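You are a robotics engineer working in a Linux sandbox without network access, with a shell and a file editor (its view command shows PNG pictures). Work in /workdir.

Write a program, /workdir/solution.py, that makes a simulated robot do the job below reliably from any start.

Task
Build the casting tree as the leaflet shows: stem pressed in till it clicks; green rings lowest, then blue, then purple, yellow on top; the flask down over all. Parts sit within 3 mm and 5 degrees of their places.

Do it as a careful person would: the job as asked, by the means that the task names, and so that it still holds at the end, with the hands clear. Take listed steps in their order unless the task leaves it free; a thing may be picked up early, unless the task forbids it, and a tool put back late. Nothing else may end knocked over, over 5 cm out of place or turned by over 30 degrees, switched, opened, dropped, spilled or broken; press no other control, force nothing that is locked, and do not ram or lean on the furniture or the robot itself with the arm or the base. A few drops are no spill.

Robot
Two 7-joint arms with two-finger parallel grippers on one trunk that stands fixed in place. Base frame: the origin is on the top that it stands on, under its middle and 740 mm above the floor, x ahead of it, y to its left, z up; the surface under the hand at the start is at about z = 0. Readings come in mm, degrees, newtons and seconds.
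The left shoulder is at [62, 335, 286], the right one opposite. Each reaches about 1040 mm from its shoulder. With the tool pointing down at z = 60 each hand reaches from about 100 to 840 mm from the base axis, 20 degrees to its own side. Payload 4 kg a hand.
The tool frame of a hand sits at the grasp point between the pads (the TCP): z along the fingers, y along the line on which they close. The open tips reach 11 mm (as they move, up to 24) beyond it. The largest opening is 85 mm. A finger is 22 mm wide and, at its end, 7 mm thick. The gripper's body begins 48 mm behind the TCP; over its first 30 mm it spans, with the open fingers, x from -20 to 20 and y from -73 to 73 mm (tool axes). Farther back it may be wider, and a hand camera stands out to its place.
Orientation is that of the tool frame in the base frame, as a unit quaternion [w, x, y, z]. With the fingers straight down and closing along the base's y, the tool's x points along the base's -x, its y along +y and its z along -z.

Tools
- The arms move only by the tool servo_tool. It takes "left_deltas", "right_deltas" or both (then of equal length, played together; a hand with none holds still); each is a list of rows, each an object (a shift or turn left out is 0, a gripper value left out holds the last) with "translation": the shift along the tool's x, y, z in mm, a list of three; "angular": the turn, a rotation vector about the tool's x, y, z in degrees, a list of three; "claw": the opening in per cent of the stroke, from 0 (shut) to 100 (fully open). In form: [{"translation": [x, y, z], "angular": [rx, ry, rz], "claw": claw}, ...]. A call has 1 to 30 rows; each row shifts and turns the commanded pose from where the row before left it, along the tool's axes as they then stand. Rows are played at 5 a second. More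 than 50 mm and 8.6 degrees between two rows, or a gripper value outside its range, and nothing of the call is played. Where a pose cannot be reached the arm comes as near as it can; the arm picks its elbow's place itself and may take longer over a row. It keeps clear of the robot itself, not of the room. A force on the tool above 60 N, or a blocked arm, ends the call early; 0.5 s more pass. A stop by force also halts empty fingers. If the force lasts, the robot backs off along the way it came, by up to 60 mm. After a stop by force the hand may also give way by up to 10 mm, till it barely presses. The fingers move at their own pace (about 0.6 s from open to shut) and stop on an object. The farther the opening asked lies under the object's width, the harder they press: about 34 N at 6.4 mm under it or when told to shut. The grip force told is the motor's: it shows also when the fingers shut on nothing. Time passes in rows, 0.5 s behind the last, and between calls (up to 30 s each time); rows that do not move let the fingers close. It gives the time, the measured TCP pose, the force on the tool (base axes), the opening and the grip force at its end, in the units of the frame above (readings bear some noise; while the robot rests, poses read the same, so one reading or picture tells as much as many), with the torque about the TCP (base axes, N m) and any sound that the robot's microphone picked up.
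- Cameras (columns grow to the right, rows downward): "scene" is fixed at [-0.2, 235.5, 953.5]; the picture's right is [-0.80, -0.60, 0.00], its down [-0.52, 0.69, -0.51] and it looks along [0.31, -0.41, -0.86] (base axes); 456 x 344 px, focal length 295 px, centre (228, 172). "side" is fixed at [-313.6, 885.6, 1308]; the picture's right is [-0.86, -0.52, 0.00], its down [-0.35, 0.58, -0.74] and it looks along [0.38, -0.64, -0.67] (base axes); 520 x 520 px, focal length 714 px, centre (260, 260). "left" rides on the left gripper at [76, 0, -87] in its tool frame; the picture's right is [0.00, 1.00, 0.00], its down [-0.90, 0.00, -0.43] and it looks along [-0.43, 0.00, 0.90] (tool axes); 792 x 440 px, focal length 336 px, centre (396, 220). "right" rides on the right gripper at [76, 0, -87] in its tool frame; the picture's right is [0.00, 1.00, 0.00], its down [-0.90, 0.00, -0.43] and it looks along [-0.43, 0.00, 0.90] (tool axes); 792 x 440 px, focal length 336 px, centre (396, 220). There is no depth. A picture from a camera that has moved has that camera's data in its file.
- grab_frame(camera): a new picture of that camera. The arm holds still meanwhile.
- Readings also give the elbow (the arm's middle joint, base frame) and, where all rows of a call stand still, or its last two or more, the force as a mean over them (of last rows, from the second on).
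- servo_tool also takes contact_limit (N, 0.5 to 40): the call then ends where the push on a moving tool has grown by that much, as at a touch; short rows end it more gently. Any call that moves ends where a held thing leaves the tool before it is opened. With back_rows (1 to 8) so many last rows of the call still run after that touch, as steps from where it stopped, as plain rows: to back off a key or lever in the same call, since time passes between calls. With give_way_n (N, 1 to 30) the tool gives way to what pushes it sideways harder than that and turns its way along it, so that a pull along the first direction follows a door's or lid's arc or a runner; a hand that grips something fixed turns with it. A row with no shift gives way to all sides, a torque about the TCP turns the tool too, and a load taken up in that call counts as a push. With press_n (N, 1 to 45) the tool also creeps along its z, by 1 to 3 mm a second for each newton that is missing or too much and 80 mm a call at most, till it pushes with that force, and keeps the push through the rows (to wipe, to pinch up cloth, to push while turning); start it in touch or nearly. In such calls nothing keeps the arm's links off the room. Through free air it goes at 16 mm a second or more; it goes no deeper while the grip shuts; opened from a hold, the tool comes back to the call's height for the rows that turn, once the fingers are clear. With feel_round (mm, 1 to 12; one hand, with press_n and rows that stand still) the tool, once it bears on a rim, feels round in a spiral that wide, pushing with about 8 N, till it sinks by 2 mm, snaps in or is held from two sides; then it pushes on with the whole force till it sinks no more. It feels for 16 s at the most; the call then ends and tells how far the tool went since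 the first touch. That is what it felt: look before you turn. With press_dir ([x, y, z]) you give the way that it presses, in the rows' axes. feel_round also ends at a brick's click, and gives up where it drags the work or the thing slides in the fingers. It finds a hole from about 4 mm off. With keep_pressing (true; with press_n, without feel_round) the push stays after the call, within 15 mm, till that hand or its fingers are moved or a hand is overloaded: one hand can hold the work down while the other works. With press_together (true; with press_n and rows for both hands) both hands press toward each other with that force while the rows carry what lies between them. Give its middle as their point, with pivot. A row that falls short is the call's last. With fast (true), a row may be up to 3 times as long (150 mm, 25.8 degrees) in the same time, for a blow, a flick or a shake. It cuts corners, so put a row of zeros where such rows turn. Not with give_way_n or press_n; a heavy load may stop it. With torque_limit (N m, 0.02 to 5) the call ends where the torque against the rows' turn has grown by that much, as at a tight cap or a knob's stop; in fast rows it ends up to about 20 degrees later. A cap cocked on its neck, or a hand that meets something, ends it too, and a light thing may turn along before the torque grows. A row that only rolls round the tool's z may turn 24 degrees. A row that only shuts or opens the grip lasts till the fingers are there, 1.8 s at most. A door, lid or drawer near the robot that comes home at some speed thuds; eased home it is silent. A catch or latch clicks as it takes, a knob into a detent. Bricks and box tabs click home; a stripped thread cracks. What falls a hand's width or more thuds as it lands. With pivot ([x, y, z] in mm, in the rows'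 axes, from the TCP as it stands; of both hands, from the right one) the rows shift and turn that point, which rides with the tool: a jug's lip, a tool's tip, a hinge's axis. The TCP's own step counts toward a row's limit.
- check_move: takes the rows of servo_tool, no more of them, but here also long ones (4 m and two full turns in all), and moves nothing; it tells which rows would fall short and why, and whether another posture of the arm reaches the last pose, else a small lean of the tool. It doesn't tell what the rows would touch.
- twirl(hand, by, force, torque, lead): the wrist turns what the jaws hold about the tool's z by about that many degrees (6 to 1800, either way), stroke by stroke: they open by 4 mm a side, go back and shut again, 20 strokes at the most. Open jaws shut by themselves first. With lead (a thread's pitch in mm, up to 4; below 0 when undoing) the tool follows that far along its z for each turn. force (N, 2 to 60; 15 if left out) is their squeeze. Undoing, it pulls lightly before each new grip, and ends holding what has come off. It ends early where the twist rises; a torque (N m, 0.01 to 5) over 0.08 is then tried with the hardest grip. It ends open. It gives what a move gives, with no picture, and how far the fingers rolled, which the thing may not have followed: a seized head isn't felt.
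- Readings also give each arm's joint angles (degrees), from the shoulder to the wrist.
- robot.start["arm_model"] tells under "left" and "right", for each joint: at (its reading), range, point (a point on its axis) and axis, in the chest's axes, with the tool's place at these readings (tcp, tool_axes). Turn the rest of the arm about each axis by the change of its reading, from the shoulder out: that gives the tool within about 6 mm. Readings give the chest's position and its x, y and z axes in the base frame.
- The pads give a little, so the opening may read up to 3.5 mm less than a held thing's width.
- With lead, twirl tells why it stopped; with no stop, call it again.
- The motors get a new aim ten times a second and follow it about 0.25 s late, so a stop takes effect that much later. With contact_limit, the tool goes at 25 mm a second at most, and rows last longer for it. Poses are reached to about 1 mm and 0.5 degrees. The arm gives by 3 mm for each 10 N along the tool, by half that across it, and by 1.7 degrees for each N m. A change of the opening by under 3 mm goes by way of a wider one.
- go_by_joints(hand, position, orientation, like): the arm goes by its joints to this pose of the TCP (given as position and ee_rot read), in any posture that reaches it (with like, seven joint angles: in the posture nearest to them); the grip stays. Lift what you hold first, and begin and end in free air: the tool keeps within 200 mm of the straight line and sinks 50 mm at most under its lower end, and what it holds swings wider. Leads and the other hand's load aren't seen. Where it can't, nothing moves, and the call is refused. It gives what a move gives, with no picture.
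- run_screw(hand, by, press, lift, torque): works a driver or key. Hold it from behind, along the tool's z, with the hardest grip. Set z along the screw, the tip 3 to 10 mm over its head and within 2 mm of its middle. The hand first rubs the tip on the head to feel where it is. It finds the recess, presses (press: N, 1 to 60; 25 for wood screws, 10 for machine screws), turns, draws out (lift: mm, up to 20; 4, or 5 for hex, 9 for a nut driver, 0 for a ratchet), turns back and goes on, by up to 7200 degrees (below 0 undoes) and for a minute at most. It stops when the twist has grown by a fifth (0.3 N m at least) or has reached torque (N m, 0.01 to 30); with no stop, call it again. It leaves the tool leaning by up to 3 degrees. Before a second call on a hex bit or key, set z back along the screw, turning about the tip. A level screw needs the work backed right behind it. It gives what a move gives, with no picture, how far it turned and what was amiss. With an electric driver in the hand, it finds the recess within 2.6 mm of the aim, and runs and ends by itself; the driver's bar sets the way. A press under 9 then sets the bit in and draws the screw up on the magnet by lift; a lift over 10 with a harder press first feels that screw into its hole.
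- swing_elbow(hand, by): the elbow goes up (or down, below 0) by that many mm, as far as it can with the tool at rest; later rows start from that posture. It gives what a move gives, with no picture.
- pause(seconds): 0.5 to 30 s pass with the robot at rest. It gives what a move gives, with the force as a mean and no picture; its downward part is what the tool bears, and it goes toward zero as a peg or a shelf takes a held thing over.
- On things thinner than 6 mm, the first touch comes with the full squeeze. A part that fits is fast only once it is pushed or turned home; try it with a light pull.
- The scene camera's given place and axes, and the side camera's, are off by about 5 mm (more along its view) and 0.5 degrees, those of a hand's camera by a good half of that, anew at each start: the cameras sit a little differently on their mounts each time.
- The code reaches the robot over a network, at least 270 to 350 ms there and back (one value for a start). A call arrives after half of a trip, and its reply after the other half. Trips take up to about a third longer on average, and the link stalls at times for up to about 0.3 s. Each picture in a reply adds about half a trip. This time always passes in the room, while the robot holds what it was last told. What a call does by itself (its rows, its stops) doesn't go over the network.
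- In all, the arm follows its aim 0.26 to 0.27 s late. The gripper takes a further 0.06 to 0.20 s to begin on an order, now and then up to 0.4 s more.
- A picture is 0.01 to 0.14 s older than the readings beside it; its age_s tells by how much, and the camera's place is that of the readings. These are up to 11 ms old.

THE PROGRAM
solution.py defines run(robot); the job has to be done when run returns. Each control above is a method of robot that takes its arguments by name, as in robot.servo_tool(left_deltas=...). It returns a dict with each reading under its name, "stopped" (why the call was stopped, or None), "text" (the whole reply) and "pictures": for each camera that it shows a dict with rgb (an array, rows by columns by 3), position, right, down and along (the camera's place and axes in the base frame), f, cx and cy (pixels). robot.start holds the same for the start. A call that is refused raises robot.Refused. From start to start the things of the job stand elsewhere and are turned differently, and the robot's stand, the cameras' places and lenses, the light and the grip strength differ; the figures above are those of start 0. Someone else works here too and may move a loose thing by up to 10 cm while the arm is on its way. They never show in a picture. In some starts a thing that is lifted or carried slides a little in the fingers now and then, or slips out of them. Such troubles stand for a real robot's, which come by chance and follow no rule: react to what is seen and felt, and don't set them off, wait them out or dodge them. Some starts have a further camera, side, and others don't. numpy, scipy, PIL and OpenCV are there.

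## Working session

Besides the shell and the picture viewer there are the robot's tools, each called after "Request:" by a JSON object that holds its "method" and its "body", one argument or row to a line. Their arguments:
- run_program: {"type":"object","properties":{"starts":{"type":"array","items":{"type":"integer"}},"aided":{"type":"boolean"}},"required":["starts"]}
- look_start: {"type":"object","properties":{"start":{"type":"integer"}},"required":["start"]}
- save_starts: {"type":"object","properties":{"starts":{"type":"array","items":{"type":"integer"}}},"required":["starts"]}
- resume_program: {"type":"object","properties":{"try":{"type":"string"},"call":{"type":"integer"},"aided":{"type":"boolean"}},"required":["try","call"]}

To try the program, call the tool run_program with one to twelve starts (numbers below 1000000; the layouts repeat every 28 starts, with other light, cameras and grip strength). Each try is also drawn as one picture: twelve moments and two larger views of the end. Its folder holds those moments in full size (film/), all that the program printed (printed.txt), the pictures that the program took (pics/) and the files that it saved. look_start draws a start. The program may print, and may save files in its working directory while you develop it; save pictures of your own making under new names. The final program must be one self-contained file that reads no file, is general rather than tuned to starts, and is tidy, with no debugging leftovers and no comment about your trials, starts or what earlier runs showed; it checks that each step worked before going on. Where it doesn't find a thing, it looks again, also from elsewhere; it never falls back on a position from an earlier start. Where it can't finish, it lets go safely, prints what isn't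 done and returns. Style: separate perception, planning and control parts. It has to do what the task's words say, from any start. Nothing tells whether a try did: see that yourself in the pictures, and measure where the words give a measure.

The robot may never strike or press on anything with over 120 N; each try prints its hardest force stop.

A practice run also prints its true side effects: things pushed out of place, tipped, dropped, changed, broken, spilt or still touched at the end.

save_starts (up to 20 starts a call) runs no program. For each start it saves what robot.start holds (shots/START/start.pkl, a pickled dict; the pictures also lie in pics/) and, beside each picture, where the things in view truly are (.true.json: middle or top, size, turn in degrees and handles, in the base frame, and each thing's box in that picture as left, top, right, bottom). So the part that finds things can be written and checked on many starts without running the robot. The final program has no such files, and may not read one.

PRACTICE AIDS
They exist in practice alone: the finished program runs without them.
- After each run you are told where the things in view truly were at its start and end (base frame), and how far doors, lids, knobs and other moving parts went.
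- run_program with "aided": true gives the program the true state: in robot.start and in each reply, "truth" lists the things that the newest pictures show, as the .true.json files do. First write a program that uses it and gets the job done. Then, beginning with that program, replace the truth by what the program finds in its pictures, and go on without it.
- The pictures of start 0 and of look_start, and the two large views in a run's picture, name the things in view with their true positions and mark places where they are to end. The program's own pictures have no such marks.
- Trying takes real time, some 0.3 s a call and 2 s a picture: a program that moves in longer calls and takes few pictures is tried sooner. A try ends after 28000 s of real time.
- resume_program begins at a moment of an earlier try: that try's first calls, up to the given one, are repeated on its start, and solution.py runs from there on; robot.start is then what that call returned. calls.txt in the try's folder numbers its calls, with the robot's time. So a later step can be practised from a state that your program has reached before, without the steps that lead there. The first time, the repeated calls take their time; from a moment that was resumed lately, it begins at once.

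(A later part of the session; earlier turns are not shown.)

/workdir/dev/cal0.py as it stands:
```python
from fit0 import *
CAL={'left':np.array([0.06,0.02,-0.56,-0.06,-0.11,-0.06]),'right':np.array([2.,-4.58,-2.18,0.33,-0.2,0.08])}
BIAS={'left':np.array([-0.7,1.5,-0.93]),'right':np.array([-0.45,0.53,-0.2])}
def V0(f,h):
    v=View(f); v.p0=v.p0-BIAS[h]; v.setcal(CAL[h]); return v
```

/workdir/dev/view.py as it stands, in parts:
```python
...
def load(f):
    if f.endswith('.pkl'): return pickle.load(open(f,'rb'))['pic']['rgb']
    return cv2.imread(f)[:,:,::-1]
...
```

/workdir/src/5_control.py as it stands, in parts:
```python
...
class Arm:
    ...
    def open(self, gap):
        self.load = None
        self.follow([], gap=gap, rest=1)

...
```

```bash
cd /workdir; cat src/3a_camera.py src/4a_kin.py src/5_control.py src/t_survey.py
```

```text
# ======================================================================================
# Perception: cameras and colours
# ======================================================================================

class Camera:
    """A hand's camera, with what has been learnt about its mount and its colours."""

    def __init__(self):
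        self.mount = CAMERA_MOUNT
        self.wood = None
        self.offsets = []

    def view(self, picture, tool_position, gap):
        axes = Rotation.from_matrix(np.c_[picture["right"], picture["down"], picture["along"]]).as_matrix()
        tool = Pose(picture["position"], axes) @ CAMERA_MOUNT.inverse()
        self.offsets.append(tool.p - tool_position)
        tool.p = (tool.p - np.mean(self.offsets, 0) + tool_position) / 2
        return View(self, picture["rgb"], picture["f"], (picture["cx"], picture["cy"]), tool, gap)


class View:
    def __init__(self, camera, rgb, focal, centre, tool, gap):
        self.camera, self.rgb, self.tool, self.gap = camera, np.asarray(rgb), tool, gap
        self.focal, self.centre = focal, np.array(centre) - 0.5

# ======================================================================================
# Planning
# ======================================================================================

def straight(start, goal, step=45.0):
    """The poses after start on the straight way to goal, one for each row."""
    distance, angle = start.apart(goal)
    count = int(np.ceil(max(distance / step, angle / 8.0) - 1e-6))
    return [start.toward(goal, k / count) for k in range(1, count + 1)]


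class Chain:
    """Kinematics of one arm, for many postures at once."""

    def __init__(self, model, chest, side):
        self.side = side
        self.zero, self.limits = np.array(model["at"]), np.array(model["range"])
        self.points, self.axes = np.array(model["point"]) + chest, unit(model["axis"])
        self.tool = Pose(np.add(model["tcp"], chest), Rotation.from_matrix(np.transpose(model["tool_axes"])).as_matrix())
        self.skews = np.array([np.cross(np.eye(3), axis) for axis in self.axes])

    def forward(self, joints):
        """Tool positions and axes, and each joint's place and axis."""
        angles = np.radians(np.atleast_2d(joints) - self.zero)[..., None, None]
        R, t = np.tile(np.eye(3), (len(angles), 1, 1)), np.zeros((len(angles), 3))
        places, axes = [], []
        for j, skew in enumerate(self.skews):
            places.append(R @ self.points[j] + t)
            axes.append(R @ self.axes[j])
            R = R @ (np.eye(3) + np.sin(angles[:, j]) * skew + (1 - np.cos(angles[:, j])) * (skew @ skew))
            t = places[-1] - R @ self.points[j]
        return R @ self.tool.p + t, R @ self.tool.R, np.stack(places, 1), np.stack(axes, 1)

    def poses(self, joints):
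        return [Pose(p, R) for p, R in zip(*self.forward(joints)[:2])]

    def solve(self, poses, seeds=None, rounds=45):
        """Elbow-up postures for the poses, and how far each stays from the limits (below 0: none found)."""
        p, R = np.array([pose.p for pose in poses]), np.array([pose.R for pose in poses])
        if seeds is None:
            reach = p - 300 * R[:, :, 2] - self.points[1]
            seeds = np.tile([0.0, 25, 0, 95, 0, 60, 0], (len(p), 1))
            seeds[:, 0] = np.degrees(np.arctan2(reach[:, 1], reach[:, 0])) * self.axes[0, 2]
        q = np.array(np.broadcast_to(seeds, (len(p), 7)), float)
        for k in range(rounds):
            at, axes_now, places, axes = self.forward(q)
            error = np.c_[(p - at) / 300, Rotation.from_matrix(R @ axes_now.transpose(0, 2, 1)).as_rotvec()]
            Jt = np.concatenate([np.cross(axes, at[:, None] - places) / 300, axes], 2)
            J = Jt.transpose(0, 2, 1)
            inverse = Jt @ np.linalg.inv(J @ Jt + 1e-3 * np.eye(6))
            step = (inverse @ error[..., None])[..., 0]
            if k < rounds - 5:
                wish = np.cross(axes, places[:, 3:4] - places)[..., 2] / 400 * (np.arange(7) < 3)
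                wish += (np.clip(self.limits[:, 0] + 25 - q, 0, None) - np.clip(q - self.limits[:, 1] + 25, 0, None)) / 40
                step += 0.3 * (wish - (inverse @ (J @ wish[..., None]))[..., 0])
            q += np.degrees(step * np.minimum(1, 0.5 / np.abs(step).max(1, keepdims=True).clip(1e-9)))
            q[:, ::2] = (q[:, ::2] + 180) % 360 - 180
        at, axes_now, _, _ = self.forward(q)
        reached = (np.linalg.norm(p - at, axis=1) < 1) & (np.linalg.norm(R - axes_now, axis=(1, 2)) < 0.02)
        return q, np.where(reached, self.slack(q), -1.0)

    def slack(self, joints):
        return np.minimum(joints - self.limits[:, 0], self.limits[:, 1] - joints).min(-1)


# ======================================================================================
# Control
# ======================================================================================

class Trouble(Exception):
    """A step did not go as planned; the job looks again and retries."""


class Arm:
    """One arm with its hand and camera. It tracks the commanded pose, which rows are relative to."""

    def __init__(self, robot, name):
        self.robot, self.name, self.reading = robot, name, robot.start
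        self.side = 1 if name == "left" else -1
        self.chain = Chain(robot.start["arm_model"][name], robot.start["chest position"], self.side)
        self.camera = Camera()
        self.aim = self.pose
        self.load = None
        self.heard = ""

    def sense(self, key):
        return np.array(self.reading[f"{self.name}_{key}"], float)

    @property
    def pose(self):
        w, x, y, z = self.sense("ee_rot")
        return Pose(self.sense("position"), Rotation.from_quat([x, y, z, w]).as_matrix())

    @property
    def joints(self):
        return self.sense("joint angles")

    @property
    def gap(self):
        return float(self.sense("finger_gap"))

    @property
    def force(self):
        """The push on the tool; a mean where the last call ended at rest."""
        return self.sense("mean force" if f"{self.name}_mean force" in self.reading else "force")

    def _take(self, reply):
        self.reading = reply
        self.heard += str(reply.get("heard") or "")

    def follow(self, poses, gap=None, rest=2, touch=None):
        """Plays one row per pose. With touch (N) it ends at a contact, and returns whether it did."""
        poses = list(poses)
        poses += [poses[-1] if poses else self.aim] * rest
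        limits = {"contact_limit": touch} if touch else {}
        for first in range(0, len(poses), 30):
            track = [self.aim] + poses[first:first + 30]
            steps = [a.offset_to(b) for a, b in zip(track, track[1:])]
            rows = [{"translation": s[:3].round(4).tolist(), "angular": s[3:].round(4).tolist()} for s in steps]
            if gap is not None:
                rows[0]["claw"] = float(np.clip(100 * gap / STROKE, 0, 100))
            self._take(self.robot.servo_tool(**{f"{self.name}_deltas": rows}, **limits))
            stopped = self.reading["stopped"]
            if not stopped:
                self.aim = track[-1]
            elif touch and "as was asked" in stopped:
                way = unit(track[-1].p - track[0].p + 1e-9)
                self.aim = Pose(track[0].p + way * ((self.pose.p - track[0].p) @ way), track[0].R)
                self.wait()
                return True
            else:
                self.aim = self.pose
                raise Trouble(f"the {self.name} arm was stopped: {stopped}")
        return False

    def move(self, *goals, step=45.0, **options):
        """Goes in straight lines through the goals."""
        poses, last = [], self.aim
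        for goal in goals:
            poses += straight(last, goal, step)
            last = goal
        return self.follow(poses, **options)

    def wait(self, seconds=0.5):
        self._take(self.robot.pause(seconds=seconds))

    def open(self, gap):
        self.load = None
        self.follow([], gap=gap, rest=1)

    def shut(self):
        self.follow([], gap=0, rest=1)

    def repose(self, joints):
        """Takes up another posture for the pose that the tool has."""
        x, y, z, w = Rotation.from_matrix(self.aim.R).as_quat().tolist()
        try:
            self._take(self.robot.go_by_joints(hand=self.name, position=self.aim.p.tolist(),
                                               orientation=[w, x, y, z], like=joints.tolist()))
        except self.robot.Refused:
            return
        if self.reading["stopped"]:
            self.aim = self.pose
            raise Trouble(f"the {self.name} arm was stopped: {self.reading['stopped']}")

    def look(self):
        picture = self.robot.grab_frame(camera=self.name)["pictures"][self.name]
        return self.camera.view(picture, self.pose.p, self.gap)


import pickle
SURVEY = [(400, -400, 335, 85, 0), (470, -330, 335, 130, 0), (540, -250, 345, 180, 14), (330, -170, 335, 180, -4), (400, -130, 335, 230, 10), (340, -330, 335, 262, 0)]
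def run(robot):
    arms = {n: Arm(robot, n) for n in ("left", "right")}; log = []
    def go(arm, goal):
        a = arm.aim.shifted(UP * max(0, 335 - arm.aim.p[2])); qa, _ = arm.chain.solve([a], arm.joints); qb, s = arm.chain.solve([goal])
        dense = arm.chain.poses(np.linspace(qa[0], qb[0], 120)); path = [a]
        for i, p in enumerate(dense[:-1]):
            d, an = path[-1].apart(dense[i + 1])
            if d > 44 or an > 7.9: path.append(p)
        arm.move(*path, goal, gap=85)
        print(arm.name, qb[0].round(), s.round(), arm.joints, (arm.pose.p - goal.p).round(1), arm.reading['time'])
    def park(arm): go(arm, pointing_down([330, arm.side * 560 - 50, 380], -arm.side * 90))
    park(arms['left'])
    for n in ('right', 'left'):
        arm = arms[n]
        for x, y, z, yaw, lean in SURVEY:
            go(arm, pointing_down([x, y if n == 'right' else -130 - y, z], -arm.side * yaw, lean))
            pic = robot.grab_frame(camera=n); v = arm.camera.view(pic['pictures'][n], arm.pose.p, arm.gap)
            log.append(dict(name=n, rgb=v.rgb, f=v.focal, p=v.tool.p, R=v.tool.R, gap=v.gap, truth=pic.get('truth'), offs=arm.camera.offsets[-1]))
        if n == 'right': park(arm)
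    pickle.dump(dict(views=log, start={k: v for k, v in robot.start.items() if k != 'pictures'}), open('survey.pkl', 'wb'))
```

```bash
cd /workdir; cat dev/fit0.py dev/ba.py dev/fpad.py dev/view.py; cat dev/fring.py | head -60
```

```text
import pickle,numpy as np,cv2
from scipy.optimize import least_squares
from lib0 import *
np.set_printoptions(suppress=True,precision=2,linewidth=160)
class View:
    def __init__(s,f,cal=np.zeros(6)):
        d=pickle.load(open(f,'rb')); P=d['pic']; s.last=d['last']; s.truth=d['reply'].get('truth')
        U,_,V=np.linalg.svd(np.c_[P['right'],P['down'],P['along']]); s.R0=U@V; s.p0=np.array(P['position'])
        s.rgb=P['rgb']; s.f=P['f']; s.c=np.array([P['cx']-.5,P['cy']-.5]); s.setcal(cal); s.im=s.rgb.astype(np.float32)
    def setcal(s,x): s.p=s.p0+s.R0@x[:3]; s.R=s.R0@rv(x[3:6])
    def proj(s,X):
        c=(X-s.p)@s.R; return c[...,:2]/c[...,2:]*s.f+s.c
    def ray(s,u,v): return s.p,unit(s.R@np.r_[(np.array([u,v])-s.c)/s.f,1])
    def atz(s,u,v,z):
        o,d=s.ray(u,v); return o+d*(z-o[2])/d[2]
def circ(c,ax,r,n=24):
    ax=unit(ax); e=unit(np.cross(ax,[0.3,0.9,0.1])); g=np.cross(ax,e); t=np.arange(n)*2*np.pi/n
    return np.asarray(c)+r*(np.outer(np.cos(t),e)+np.outer(np.sin(t),g))
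def frus(z0,r0,z1,r1,n=32): return np.r_[circ([0,0,z0],[0,0,1],r0,n),circ([0,0,z1],[0,0,1],r1,n)]
def box(x0,x1,y0,y1,z0,z1): return np.array([[x,y,z] for x in(x0,x1) for y in(y0,y1) for z in(z0,z1)],float)
def outline(parts,v,gap=1.5):
    X=np.concatenate(parts); uv=v.proj(X); lo=np.floor(uv.min(0))-3; S=4
    sz=((uv.max(0)-lo+4)*S).astype(int); m=np.zeros((sz[1],sz[0]),np.uint8); A=[];B=[];k=0
    for p in parts:
        q=uv[k:k+len(p)]; h=cv2.convexHull(q.astype(np.float32),returnPoints=False)[:,0]
        cv2.fillConvexPoly(m,np.round((q[h]-lo)*S*16).astype(np.int32),1,shift=4); A.append(h+k);B.append(np.roll(h,-1)+k);k+=len(p)
    A=np.concatenate(A);B=np.concatenate(B); d=uv[B]-uv[A]; L=np.linalg.norm(d,axis=1).clip(1e-6); c=np.r_[0,np.cumsum(L)]
    s=np.arange(gap/2,c[-1],gap); i=np.searchsorted(c,s)-1; t=(s-c[i])/L[i]; a,b=A[i],B[i]
    n=np.c_[d[i,1],-d[i,0]]/L[i,None]; P=uv[a]+d[i]*t[:,None]; ok=np.ones(len(P),bool)
    for o in(0.5,1.5,2.5):
        j=np.round((P+n*o-lo)*S).astype(int); ok&=m[j[:,1].clip(0,sz[1]-1),j[:,0].clip(0,sz[0]-1)]==0
    return a[ok],b[ok],t[ok],n[ok]
def samp(im,P): return cv2.remap(im,P[...,0].astype(np.float32),P[...,1].astype(np.float32),cv2.INTER_LINEAR,borderMode=cv2.BORDER_REPLICATE)
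def edges(v,soft,P,n,reach):
    o=np.arange(-reach-2,reach+2.01,0.5); s=samp(soft,P[:,None]+n[:,None]*o[None,:,None])
    k=np.r_[np.ones(4),0,-np.ones(4)]/4; r=np.lib.stride_tricks.sliding_window_view(s,9,axis=1)@k; oo=o[4:-4]
    j=np.argmax(r-0.15*abs(oo)/reach,1); q=r[np.arange(len(P)),j]; d=oo[j]
    for _ in range(2):
        w=np.arange(-1.75,1.76,0.25); c=samp(v.im,P[:,None]+n[:,None]*(d[:,None]+w)[...,None]); e=c[:,0]-c[:,-1]; con=np.linalg.norm(e,axis=1)
        al=np.einsum('ijk,ik->ij',c-c[:,-1:],e)/(con**2).clip(1)[:,None]
        d=d+np.clip((al[:,1:-1].sum(1)+.5)*.25-1.75,-1,1)
    return d,(q>0.4)&(con>12)
def fit(make,x0,views,soft,free=None,reaches=(6,4,2,2,1.5),prior=None,gap=1.5,hook=None):
    x=np.array(x0,float); free=np.arange(len(x)) if free is None else np.array(free); S=[soft(v) for v in views]
    for reach in reaches:
        obs=[]
        for k,(v,s) in enumerate(zip(views,S)):
            if hook: hook(x,k,v)
            parts=make(x); X=np.concatenate(parts)
            a,b,t,n=outline(parts,v,gap); uv=v.proj(X); P=uv[a]+(uv[b]-uv[a])*t[:,None]; d,ok=edges(v,s,P,n,reach)
            obs.append((a[ok],b[ok],t[ok],n[ok],(P+n*d[:,None])[ok]))
        def res(y):
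            z=x.copy(); z[free]=y; X=np.concatenate(make(z)); r=[]
            for k,(v,(a,b,t,n,Q)) in enumerate(zip(views,obs)):
                if hook: hook(z,k,v)
                uv=v.proj(X); r.append(((uv[a]+(uv[b]-uv[a])*t[:,None]-Q)*n).sum(1))
            r.append((y-np.array(x0)[free])*0.02)
            if prior: r.append(prior(z))
            return np.concatenate(r)
        r=least_squares(res,x[free],loss='cauchy',f_scale=0.2*reach,max_nfev=8); x[free]=r.x; res(r.x)
    return x,r,obs
def draw(v,parts,sc=4,pad=15,col=(0,255,0)):
    X=np.concatenate(parts); uv=v.proj(X); lo=np.floor(uv.min(0)-pad).astype(int).clip(0); hi=(uv.max(0)+pad).astype(int)
    im=cv2.resize(np.ascontiguousarray(v.rgb[lo[1]:hi[1],lo[0]:hi[0]]),None,fx=sc,fy=sc,interpolation=cv2.INTER_CUBIC)
    a,b,t,n=outline(parts,v,1.0); P=uv[a]+(uv[b]-uv[a])*t[:,None]
    for p in np.round((P-lo+.5)*sc-.5).astype(int):
        if 0<=p[0]<im.shape[1] and 0<=p[1]<im.shape[0]: im[p[1],p[0]]=col
    return im
import sys,glob,pickle,numpy as np,cv2,itertools
from scipy.optimize import least_squares
from lib0 import *
def loadv(f):
    d=pickle.load(open(f,'rb')); P=d['pic']
    R=np.c_[P['right'],P['down'],P['along']]; U,_,V=np.linalg.svd(R); 
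    return dict(rgb=P['rgb'],R=U@V,p=np.array(P['position']),f=P['f'],last=d['last'])
def feats(v):
    g=cv2.cvtColor(v['rgb'],cv2.COLOR_RGB2GRAY); m=np.full(g.shape,255,np.uint8)
    cv2.fillPoly(m,[np.array([[235,280],[290,280],[290,440],[0,440],[0,400],[150,360]]),np.array([[557,280],[500,280],[500,440],[792,440],[792,400],[640,360]])],0); m[420:]=0
    k,d=cv2.SIFT_create(contrastThreshold=0.015,enable_precise_upscale=True).detectAndCompute(g,m)
    v['k']=np.array([x.pt for x in k]); v['d']=d
def rays(v,uv,x):
    f=v['f']*(1+x[6]); n=(uv+0.5-[396,220])/f; r2=(n**2).sum(1,keepdims=True); n=n*(1+x[7]*r2+x[8]*r2*r2)
    R=v['R']@rv(x[3:6]); d=np.c_[n,np.ones(len(n))]@R.T
    return v['p']+v['R']@x[:3],d/np.linalg.norm(d,axis=1,keepdims=True)
def epi(a,b,ua,ub,x):
    oa,da=rays(a,ua,x); ob,db=rays(b,ub,x); n=np.cross(da,db); s=np.linalg.norm(n,axis=1)
    e=(n@(ob-oa))/s
    ta=np.einsum('ij,ij->i',np.cross(ob-oa,db),n)/s**2
    return e,oa+da*ta[:,None],s
if __name__=='__main__':
  for tag in 'rl':
    V=[loadv(f'{sys.argv[1]}/{tag}{i}.pkl') for i in range(11)]
    for v in V: feats(v)
    M=[]
    for i,j in itertools.combinations(range(len(V)),2):
        m=[a for a,b in cv2.BFMatcher().knnMatch(V[i]['d'],V[j]['d'],k=2) if a.distance<0.7*b.distance]
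        ua=V[i]['k'][[a.queryIdx for a in m]]; ub=V[j]['k'][[a.trainIdx for a in m]]
        e,X,s=epi(V[i],V[j],ua,ub,np.zeros(9)); ok=(abs(e)<6)&(s>0.08)&(X[:,2]>-20)&(X[:,2]<280)
        if ok.sum()>5: M.append((i,j,ua[ok],ub[ok]))
    for free in ([0,1,2,3,4,5],[0,1,2,3,4,5,6],list(range(9))):
        def res(y):
            x=np.zeros(9); x[free]=y
            return np.concatenate([epi(V[i],V[j],ua,ub,x)[0] for i,j,ua,ub in M])
        r=least_squares(res,np.zeros(len(free)),loss='cauchy',f_scale=0.4)
        print(tag,len(r.fun),np.round(r.x,4),'mad',np.median(abs(r.fun)),'before',np.median(abs(res(r.x*0))),np.round(np.sqrt(np.diag(np.linalg.inv(r.jac.T@r.jac)))*.4,3))
    x=r.x
    print([(i,j,round(float(np.median(epi(V[i],V[j],ua,ub,x)[0])),2)) for i,j,ua,ub in M])
    h={'r':'right','l':'left'}[tag]
    for v in V[:4]:
        R=qR(v['last'][h+'_ee_rot']); print(np.round(R.T@(v['p']-v['last'][h+'_position']),2),np.round(vr(CAMR.T@R.T@v['R']),2))
from fit0 import *
import ba,itertools,glob
from view import sheet
def pads(g,tip,ln,rc,th,xo=0):
    t=np.radians([0,22.5,45,67.5,90]); poly=[(sx*(11-rc+rc*np.cos(a))+xo,tip-rc+rc*np.sin(a)) for sx in(1,-1) for a in t]+[(11+xo,tip-ln),(-11+xo,tip-ln)]
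    return [np.array([[x,s*y,z] for x,z in poly for y in(g/2,g/2+th)]) for s in(-1,1)]
def toolview(f,cal):
    v=View(f); v.p0=CAMP.copy(); v.R0=CAMR.copy(); v.setcal(cal); return v
def pad_obs(v,parts,reach):
    X=np.concatenate(parts); a,b,t,n=outline(parts,v,1.5); X3=X[a]+(X[b]-X[a])*t[:,None]; uv=v.proj(X); P=uv[a]+(uv[b]-uv[a])*t[:,None]
    keep=((abs(X3[:,1])<43.5)&(X3[:,2]>-22))|(X3[:,2]>3)
    a,b,t,n,P=a[keep],b[keep],t[keep],n[keep],P[keep]
    g=np.log(v.im.mean(2)+15); d,ok=edges(v,-g/0.8,P,n,reach)
    return a[ok],b[ok],t[ok],n[ok],(P+n*d[:,None])[ok]
if __name__=='__main__':
  data={}
  for tag in 'lr':
    fs=sorted(glob.glob(f'../runs/007_start0/{tag}[0-9]*.pkl'))+sorted(glob.glob(f'../runs/007_start0/s{tag}*.pkl'))
    V=[ba.loadv(f) for f in fs]
    for v in V: ba.feats(v)
    M=[]; c0=np.r_[{'l':[-0.1,-0.2,-0.5,-0.08,-0.09,0],'r':[2.0,-4.3,-2.0,.35,-.18,.25]}[tag],0,0,0]
    for i,j in itertools.combinations(range(len(V)),2):
        m=[a for a,b in cv2.BFMatcher().knnMatch(V[i]['d'],V[j]['d'],k=2) if a.distance<0.7*b.distance]
        if len(m)<6: continue
        ua=V[i]['k'][[a.queryIdx for a in m]]; ub=V[j]['k'][[a.trainIdx for a in m]]
        e,X,s=ba.epi(V[i],V[j],ua,ub,c0); ok=(abs(e)<2)&(s>0.08)&(X[:,2]>-20)&(X[:,2]<280)
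        if ok.sum()>8: M.append((i,j,ua[ok],ub[ok]))
    data[tag]=(V,M,[toolview(f,c0[:6]) for f in fs],c0[:6])
  x=np.r_[data['l'][3],data['r'][3],11,37.5,3,7.5,0,85.25]
  for reach in(5,3,2,1.5):
    obs={}
    for k,tag in enumerate('lr'):
        obs[tag]=[]
        for v in data[tag][2]: v.setcal(x[6*k:6*k+6]); obs[tag].append(pad_obs(v,pads(x[17],*x[12:17]),reach))
    def res(x,split=False):
        r=[];r2=[]; X=np.concatenate(pads(x[17],*x[12:17]))
        for k,tag in enumerate('lr'):
            V,M,T,_=data[tag]; c=x[6*k:6*k+6]
            r+=[ba.epi(V[i],V[j],ua,ub,np.r_[c,0,0,0])[0]*min(1,(20/len(ua))**.5) for i,j,ua,ub in M]
            T[0].setcal(c); uv=T[0].proj(X)
            r2+=[((uv[a]+(uv[b]-uv[a])*t[:,None]-Q)*n).sum(1)*.5 for a,b,t,n,Q in obs[tag]]
        if split: return np.concatenate(r),np.concatenate(r2)*2
        return np.concatenate(r+r2+[[(x[13]-37.5),(x[17]-85.25)*.01,x[16]*50]])
    r=least_squares(res,x,loss='cauchy',f_scale=0.3); x=r.x
    print(x,[np.median(abs(e)) for e in res(x,True)])
  print(np.sqrt(np.diag(np.linalg.inv(r.jac.T@r.jac)))*.3)
  sheet([draw(data[t][2][i],[pads(x[17],*x[12:17])[k]],5) for t,i in(('l',0),('r',3)) for k in(0,1)],4,'../v/a.png')
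import sys,pickle,numpy as np,cv2
def load(f):
    if f.endswith('.pkl'): return pickle.load(open(f,'rb'))['pic']['rgb']
    return cv2.imread(f)[:,:,::-1]
def sheet(ims,cols,out):
    h=max(i.shape[0] for i in ims); w=max(i.shape[1] for i in ims)
    rows=(len(ims)+cols-1)//cols
    S=np.zeros((rows*h,cols*w,3),np.uint8)
    for k,i in enumerate(ims): S[k//cols*h:k//cols*h+i.shape[0],k%cols*w:k%cols*w+i.shape[1]]=i
    cv2.imwrite(out,S[:,:,::-1])
def crop(im,x0,y0,x1,y1,s): return cv2.resize(np.ascontiguousarray(im[y0:y1,x0:x1]),None,fx=s,fy=s,interpolation=cv2.INTER_CUBIC)
if __name__=='__main__':
    sheet([load(f) for f in sys.argv[3:]],int(sys.argv[2]),sys.argv[1])
from cal0 import *
from view import sheet
import sys
def ringparts(ri,t0,t1,w0,w1,pw,pt,c,rp,L,hr0=0,hr1=0,hh=0,n=32):
    ph=np.arange(n+1)*2*np.pi/n; s=(1+np.cos(ph))/2+1e-9; t=t0+(t1-t0)*s**pt; w=(w0+(w1-w0)*s**pw)/2
    sec=np.stack([np.c_[r,y] for r,y in((ri+0*t,w-c),(ri+c+0*t,w),(ri+t-c,w),(ri+t,w-c),(ri+t,c-w),(ri+t-c,-w),(ri+c+0*t,-w),(ri+0*t,c-w))],1)
    X=np.stack([sec[...,0]*np.sin(ph)[:,None],sec[...,1],sec[...,0]*np.cos(ph)[:,None]],-1)
    P=[np.r_[X[i],X[i+1]] for i in range(n)]+[frus(-L,rp,-ri-t0+.3,rp,16)]
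    if hh: P.append(frus(ri+t1-.5,hr0,hh,hr1,16))
    return P
def softf(kind):
    def f(v):
        r,g,b=cv2.split(v.im+3)
        x={'blue':((b-r)/(b+r)-.12)/.25,'purple':(((r+b)/2-g)/(r+b)*2-.1)/.25,'green':np.minimum(((g-b)/(g+b)-.04)/.1,((g-r)/(g+r)+.05)/.06),'yellow':((g-b)/(g+b)-.2)/.25}[kind]
        return np.clip(x,0,1)
    return f
if __name__=='__main__':
  D='../runs/009_start0/'; out=[]
  G=[V0(D+f'g{i}.pkl','left') for i in range(6)]; Pv=[V0(D+f'p{i}.pkl','right') for i in range(5)]; Y=[V0(D+f'y{i}.pkl','right') for i in(1,2,3)]+[V0('../runs/004_start0/crest.pkl','right'),V0('../runs/004_start0/rack.pkl','right')]
  for kind,V,poses,sh in(('blue',G,[(219,19,-109),(209,-22,-101)],[9.2,2.2,2.2,7,7,1,1,.4,1.7,31]),('green',G,[(174,30,-109),(164,-11,-101)],[9.2,2,4,4,11,2,3,.4,1.7,31]),('purple',Pv,[(287,-312,-92),(290,-354,-84)],[9.2,2,2,4,4,1,1,.4,1.7,31,2.5,3.5,14]),('yellow',Y,[(161,-209,-85)],[9.2,2,4,4,14,2,3,.4,1.7,31])):
    ns=len(sh); x0=list(sh)
    for a,b_,c in poses: x0+=[a,b_,35,0,0,c] if kind!='yellow' else [a-9,b_,4.5,83,0,c-0]
    def make(x):
        P=ringparts(*x[:ns]); o=[]
        for k in range(len(poses)):
            q=x[ns+6*k:ns+6*k+6]; R=rv([0,0,q[5]])@rv([q[3],0,0])@rv([0,q[4],0]); o+=[p@R.T+q[:3] for p in P]
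        return o
    x,r,obs=fit(make,x0,V,softf(kind),free=range(ns,len(x0)),reaches=(8,5,3))
    free=[i for i in range(len(x0)) if not(i==9 and kind!='yellow') and not(i in(5,6) and kind in('blue','purple'))]
    x,r,obs=fit(make,x,V,softf(kind),free=free,reaches=(3,2,2,1.5,1.5))
    print(kind,x[:ns],x[ns:].reshape(-1,6),np.median(abs(r.fun)),len(r.fun))
    n=len(make(x))//len(poses)
    out+=[draw(V[i],make(x)[:n],5,6) for i in((1,2,3,4) if kind!='yellow' else (0,1,2,3))]
  sheet(out,4,'../v/a.png')
```

```bash
cd /workdir; cat > dev/sv.py <<'E'
import pickle,sys,numpy as np,cv2
def sheet(imgs,cols,scale=1,fn='/workdir/v/a.png'):
    h,w=imgs[0].shape[:2]
    imgs=[cv2.resize(i,(int(w*scale),int(h*scale)),interpolation=cv2.INTER_AREA if scale<1 else cv2.INTER_CUBIC) for i in imgs]
    while len(imgs)%cols: imgs.append(np.zeros_like(imgs[0]))
    im=np.vstack([np.hstack(imgs[i:i+cols]) for i in range(0,len(imgs),cols)])
    cv2.imwrite(fn,im[...,::-1])
if __name__=='__main__':
    d=pickle.load(open(f'/workdir/runs/013_start{sys.argv[1]}/survey.pkl','rb'))
    sheet([v['rgb'] for v in d['views']],3,0.75)
E
python3 dev/sv.py 2; python3 -c "
import pickle
d=pickle.load(open('/workdir/runs/013_start2/survey.pkl','rb'))
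print(d['views'][2]['truth'][:3]); print(d['start'].keys())
for v in d['views']: print(v['name'],v['offs'].round(2))
"
```

```text
[{'name': 'signet ring pattern', 'centre': [152.0, 87.0, 26.0], 'size': [23.0, 11.0, 44.0], 'yaw': -54.0, 'tilt': 0, 'foot_top_z': [4.0, 48.0]}, {'name': 'signet ring pattern', 'centre': [172.0, 50.0, 26.0], 'size': [23.0, 11.0, 44.0], 'yaw': -66.0, 'tilt': 0, 'foot_top_z': [4.0, 48.0]}, {'name': 'signet ring pattern', 'centre': [193.0, 14.0, 26.0], 'size': [23.0, 11.0, 44.0], 'yaw': -58.0, 'tilt': 0, 'foot_top_z': [4.0, 48.0]}]
dict_keys(['stopped', 'text', 'time', 'left_position', 'left_ee_rot', 'left_force', 'left_moment', 'left_finger_gap', 'left_grip_force', 'left_joint angles', 'left_elbow', 'right_position', 'right_ee_rot', 'right_force', 'right_moment', 'right_finger_gap', 'right_grip_force', 'right_joint angles', 'right_elbow', 'chest position', 'chest axes', 'truth', 'arm_model'])
right [-0.25 -0.28 -0.25]
right [-0.47  0.17 -0.19]
right [-0.23  0.21 -0.13]
right [-0.12  0.24 -0.65]
right [-0.5   0.23 -0.17]
right [-0.22  0.48  0.04]
left [-1.62  1.03 -0.87]
left [-1.26  0.96 -0.88]
left [-1.06  0.52 -0.96]
left [-1.22  0.91 -0.85]
left [-1.32  0.43 -0.76]
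left [-0.95  0.55 -0.85]
```

View /workdir/v/a.png

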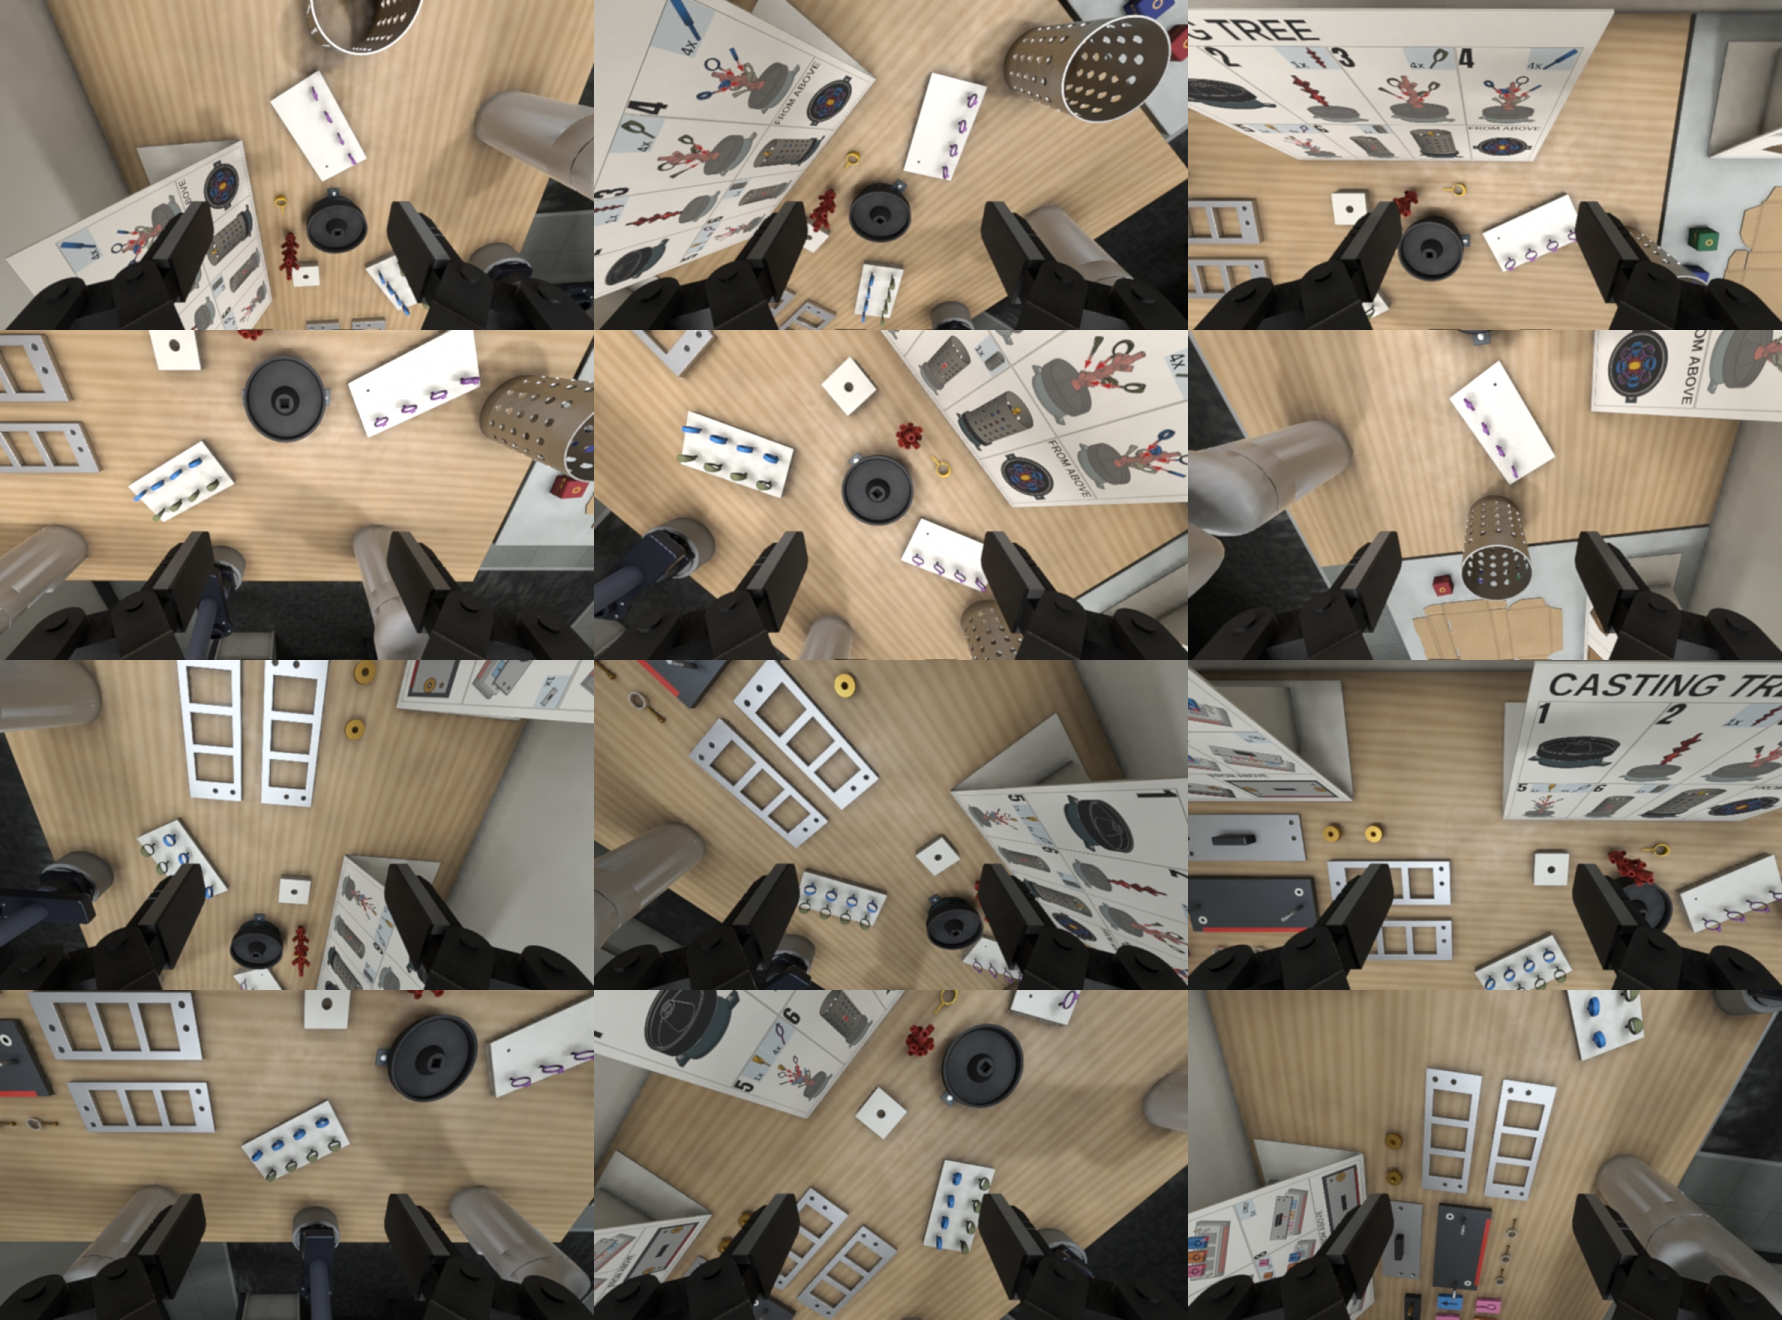

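```bash
cd /workdir; cat > dev/lay.py <<'E'
import glob,json,numpy as np
def truth(s):
    T={}
    for f in sorted(glob.glob(f'/workdir/shots/{s}/**/*.true.json',recursive=True)):
        d=json.load(open(f)); d=d if isinstance(d,list) else d.get('things',d)
        for t in d: T[(t['name'],tuple(t['centre']))]=t
    return list(T.values())
if __name__=='__main__':
  for s in range(28):
    T=truth(s); o=f'{s:2d}'
    for k,n in(('rest','stem rest'),('stem','stem'),('crest','crest'),('fl','flask'),('lf','leaflet')):
        c=[t for t in T if n in t['name'] and (k!='stem' or 'rest' not in t['name']) and (k!='lf' or abs(t['centre'][1]+100)<420)]
        o+=f' | {k} '+(' '.join(f"{t['centre'][0]:.0f},{t['centre'][1]:.0f},{t['centre'][2]:.0f} y{t['yaw']:.0f}"+(f" t{t['tilt']}" if t.get('tilt') else '') for t in c[:1]))
    for t in T:
        if 'rack' in t['name'] or 'tray' in t['name']: o+=f" | r {t['centre'][0]:.0f},{t['centre'][1]:.0f} y{t['yaw']:.0f}"
    print(o)
  print(sorted(set(t['name'] for t in truth(2))))
E
python3 dev/lay.py
```

```text
 0 | rest  | stem 412,-265,58 y-146 | crest 161,-209,4 y-85 t83 | fl 492,-448,76 y159 | lf 593,-40,133 y-98
 1 | rest 419,100,9 y-90 | stem 169,-160,58 y-176 | crest 371,-160,4 y95 t83 | fl 486,-365,76 y53 | lf 
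 2 | rest  | stem 443,-113,58 y-138 | crest 453,-189,4 y1 t83 | fl 329,-510,76 y92 | lf 604,-123,133 y-90
 3 | rest 419,100,9 y-90 | stem 313,27,58 y-44 | crest 597,-273,4 y-22 t83 | fl 415,-383,76 y22 | lf 603,-12,133 y-92
 4 | rest  | stem 453,-105,58 y-156 | crest 221,-102,4 y70 t83 | fl 428,-238,76 y17 | lf 626,-57,133 y-87
 5 | rest  | stem 417,22,58 y155 | crest 269,-141,4 y-97 t83 | fl 513,-360,76 y105 | lf 
 6 | rest  | stem 507,179,58 y84 | crest 359,37,7 y-28 t76 | fl 433,-306,76 y-95 | lf 616,-74,133 y-86
 7 | rest  | stem 387,-40,58 y176 | crest 42,-136,4 y-105 t83 | fl 385,-258,76 y157 | lf 546,133,133 y-91
 8 | rest  | stem 154,70,58 y26 | crest 235,-3,4 y-99 t83 | fl 441,-127,76 y59 | lf 623,-50,133 y-90
 9 | rest  | stem 387,-96,58 y28 | crest 180,-19,4 y-83 t83 | fl 389,-244,76 y-152 | lf 573,-50,133 y-90
10 | rest  | stem 58,91,58 y-8 | crest 113,13,4 y71 t83 | fl 390,-183,76 y-103 | lf 
11 | rest 419,100,9 y-90 | stem 216,-76,58 y161 | crest 479,-53,4 y-166 t83 | fl 410,-185,76 y-13 | lf 
12 | rest  | stem 255,-110,58 y-67 | crest 446,-202,4 y57 t83 | fl 551,-449,76 y-11 | lf 
13 | rest  | stem 248,-42,58 y147 | crest 434,-164,4 y59 t83 | fl 469,-351,76 y34 | lf 593,-15,133 y-88
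14 | rest  | stem 181,-58,58 y-45 | crest 169,-175,4 y131 t83 | fl 452,-262,76 y-151 | lf 587,163,133 y-90
15 | rest  | stem 348,-62,58 y110 | crest 224,-244,4 y26 t83 | fl 429,-235,76 y-161 | lf 616,30,133 y-91
16 | rest 419,100,9 y-90 | stem 249,-74,58 y-155 | crest 436,-248,4 y1 t83 | fl 536,-370,76 y-179 | lf 597,-26,133 y-87
17 | rest  | stem 361,-309,58 y40 | crest 469,-139,4 y51 t83 | fl 441,-433,76 y116 | lf 631,-160,133 y-90
18 | rest  | stem 109,2,58 y-56 | crest 325,25,4 y-62 t83 | fl 337,-398,76 y-77 | lf 497,-54,133 y-91
19 | rest  | stem 454,-37,58 y143 | crest 442,-157,4 y149 t83 | fl 491,-314,76 y98 | lf 
20 | rest  | stem 454,-7,58 y160 | crest 416,-172,4 y-76 t83 | fl 514,-357,76 y58 | lf 628,-35,133 y-91
21 | rest  | stem 245,-26,58 y-67 | crest 203,-104,4 y-99 t83 | fl 558,-336,76 y118 | lf 602,10,133 y-94
22 | rest  | stem 247,-106,58 y-116 | crest 413,-402,4 y103 t83 | fl 436,-275,76 y40 | lf 
23 | rest 369,150,9 y-90 | stem 292,123,58 y25 | crest 161,-47,4 y-162 t83 | fl 496,-352,76 y162 | lf 538,-47,133 y-85
24 | rest 419,100,9 y-90 | stem 209,-120,58 y-138 | crest 533,-233,4 y-43 t83 | fl 559,-374,76 y80 | lf 
25 | rest 419,100,9 y-90 | stem 461,-100,58 y170 | crest 444,-195,4 y-117 t83 | fl 446,-291,76 y83 | lf 623,-6,133 y-90
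26 | rest  | stem 333,120,58 y-71 | crest 116,-137,4 y73 t83 | fl 436,-311,76 y-95 | lf 611,65,133 y-91
27 | rest  | stem 231,114,58 y-141 | crest 162,-260,4 y110 t83 | fl 438,-111,76 y-111 | lf 
['casting flask', 'casting tree leaflet', 'claw ring pattern', 'crest ring pattern', 'plain band pattern', 'signet ring pattern', 'wax stem']
```

```bash
cd /workdir; python3 -c "
import pickle,sys; sys.path.insert(0,'dev'); from sv import *
ims=[]
for s in (3,6,7,8,10,11,12,18,23,25,27,2):
    d=pickle.load(open(f'/workdir/runs/013_start{s}/survey.pkl','rb')); ims+= [d['views'][4]['rgb'][:330,100:700] if s%2 else d['views'][10]['rgb'][:330,100:700]]
sheet(ims,3,1)
"
```

```text
(no output)
```

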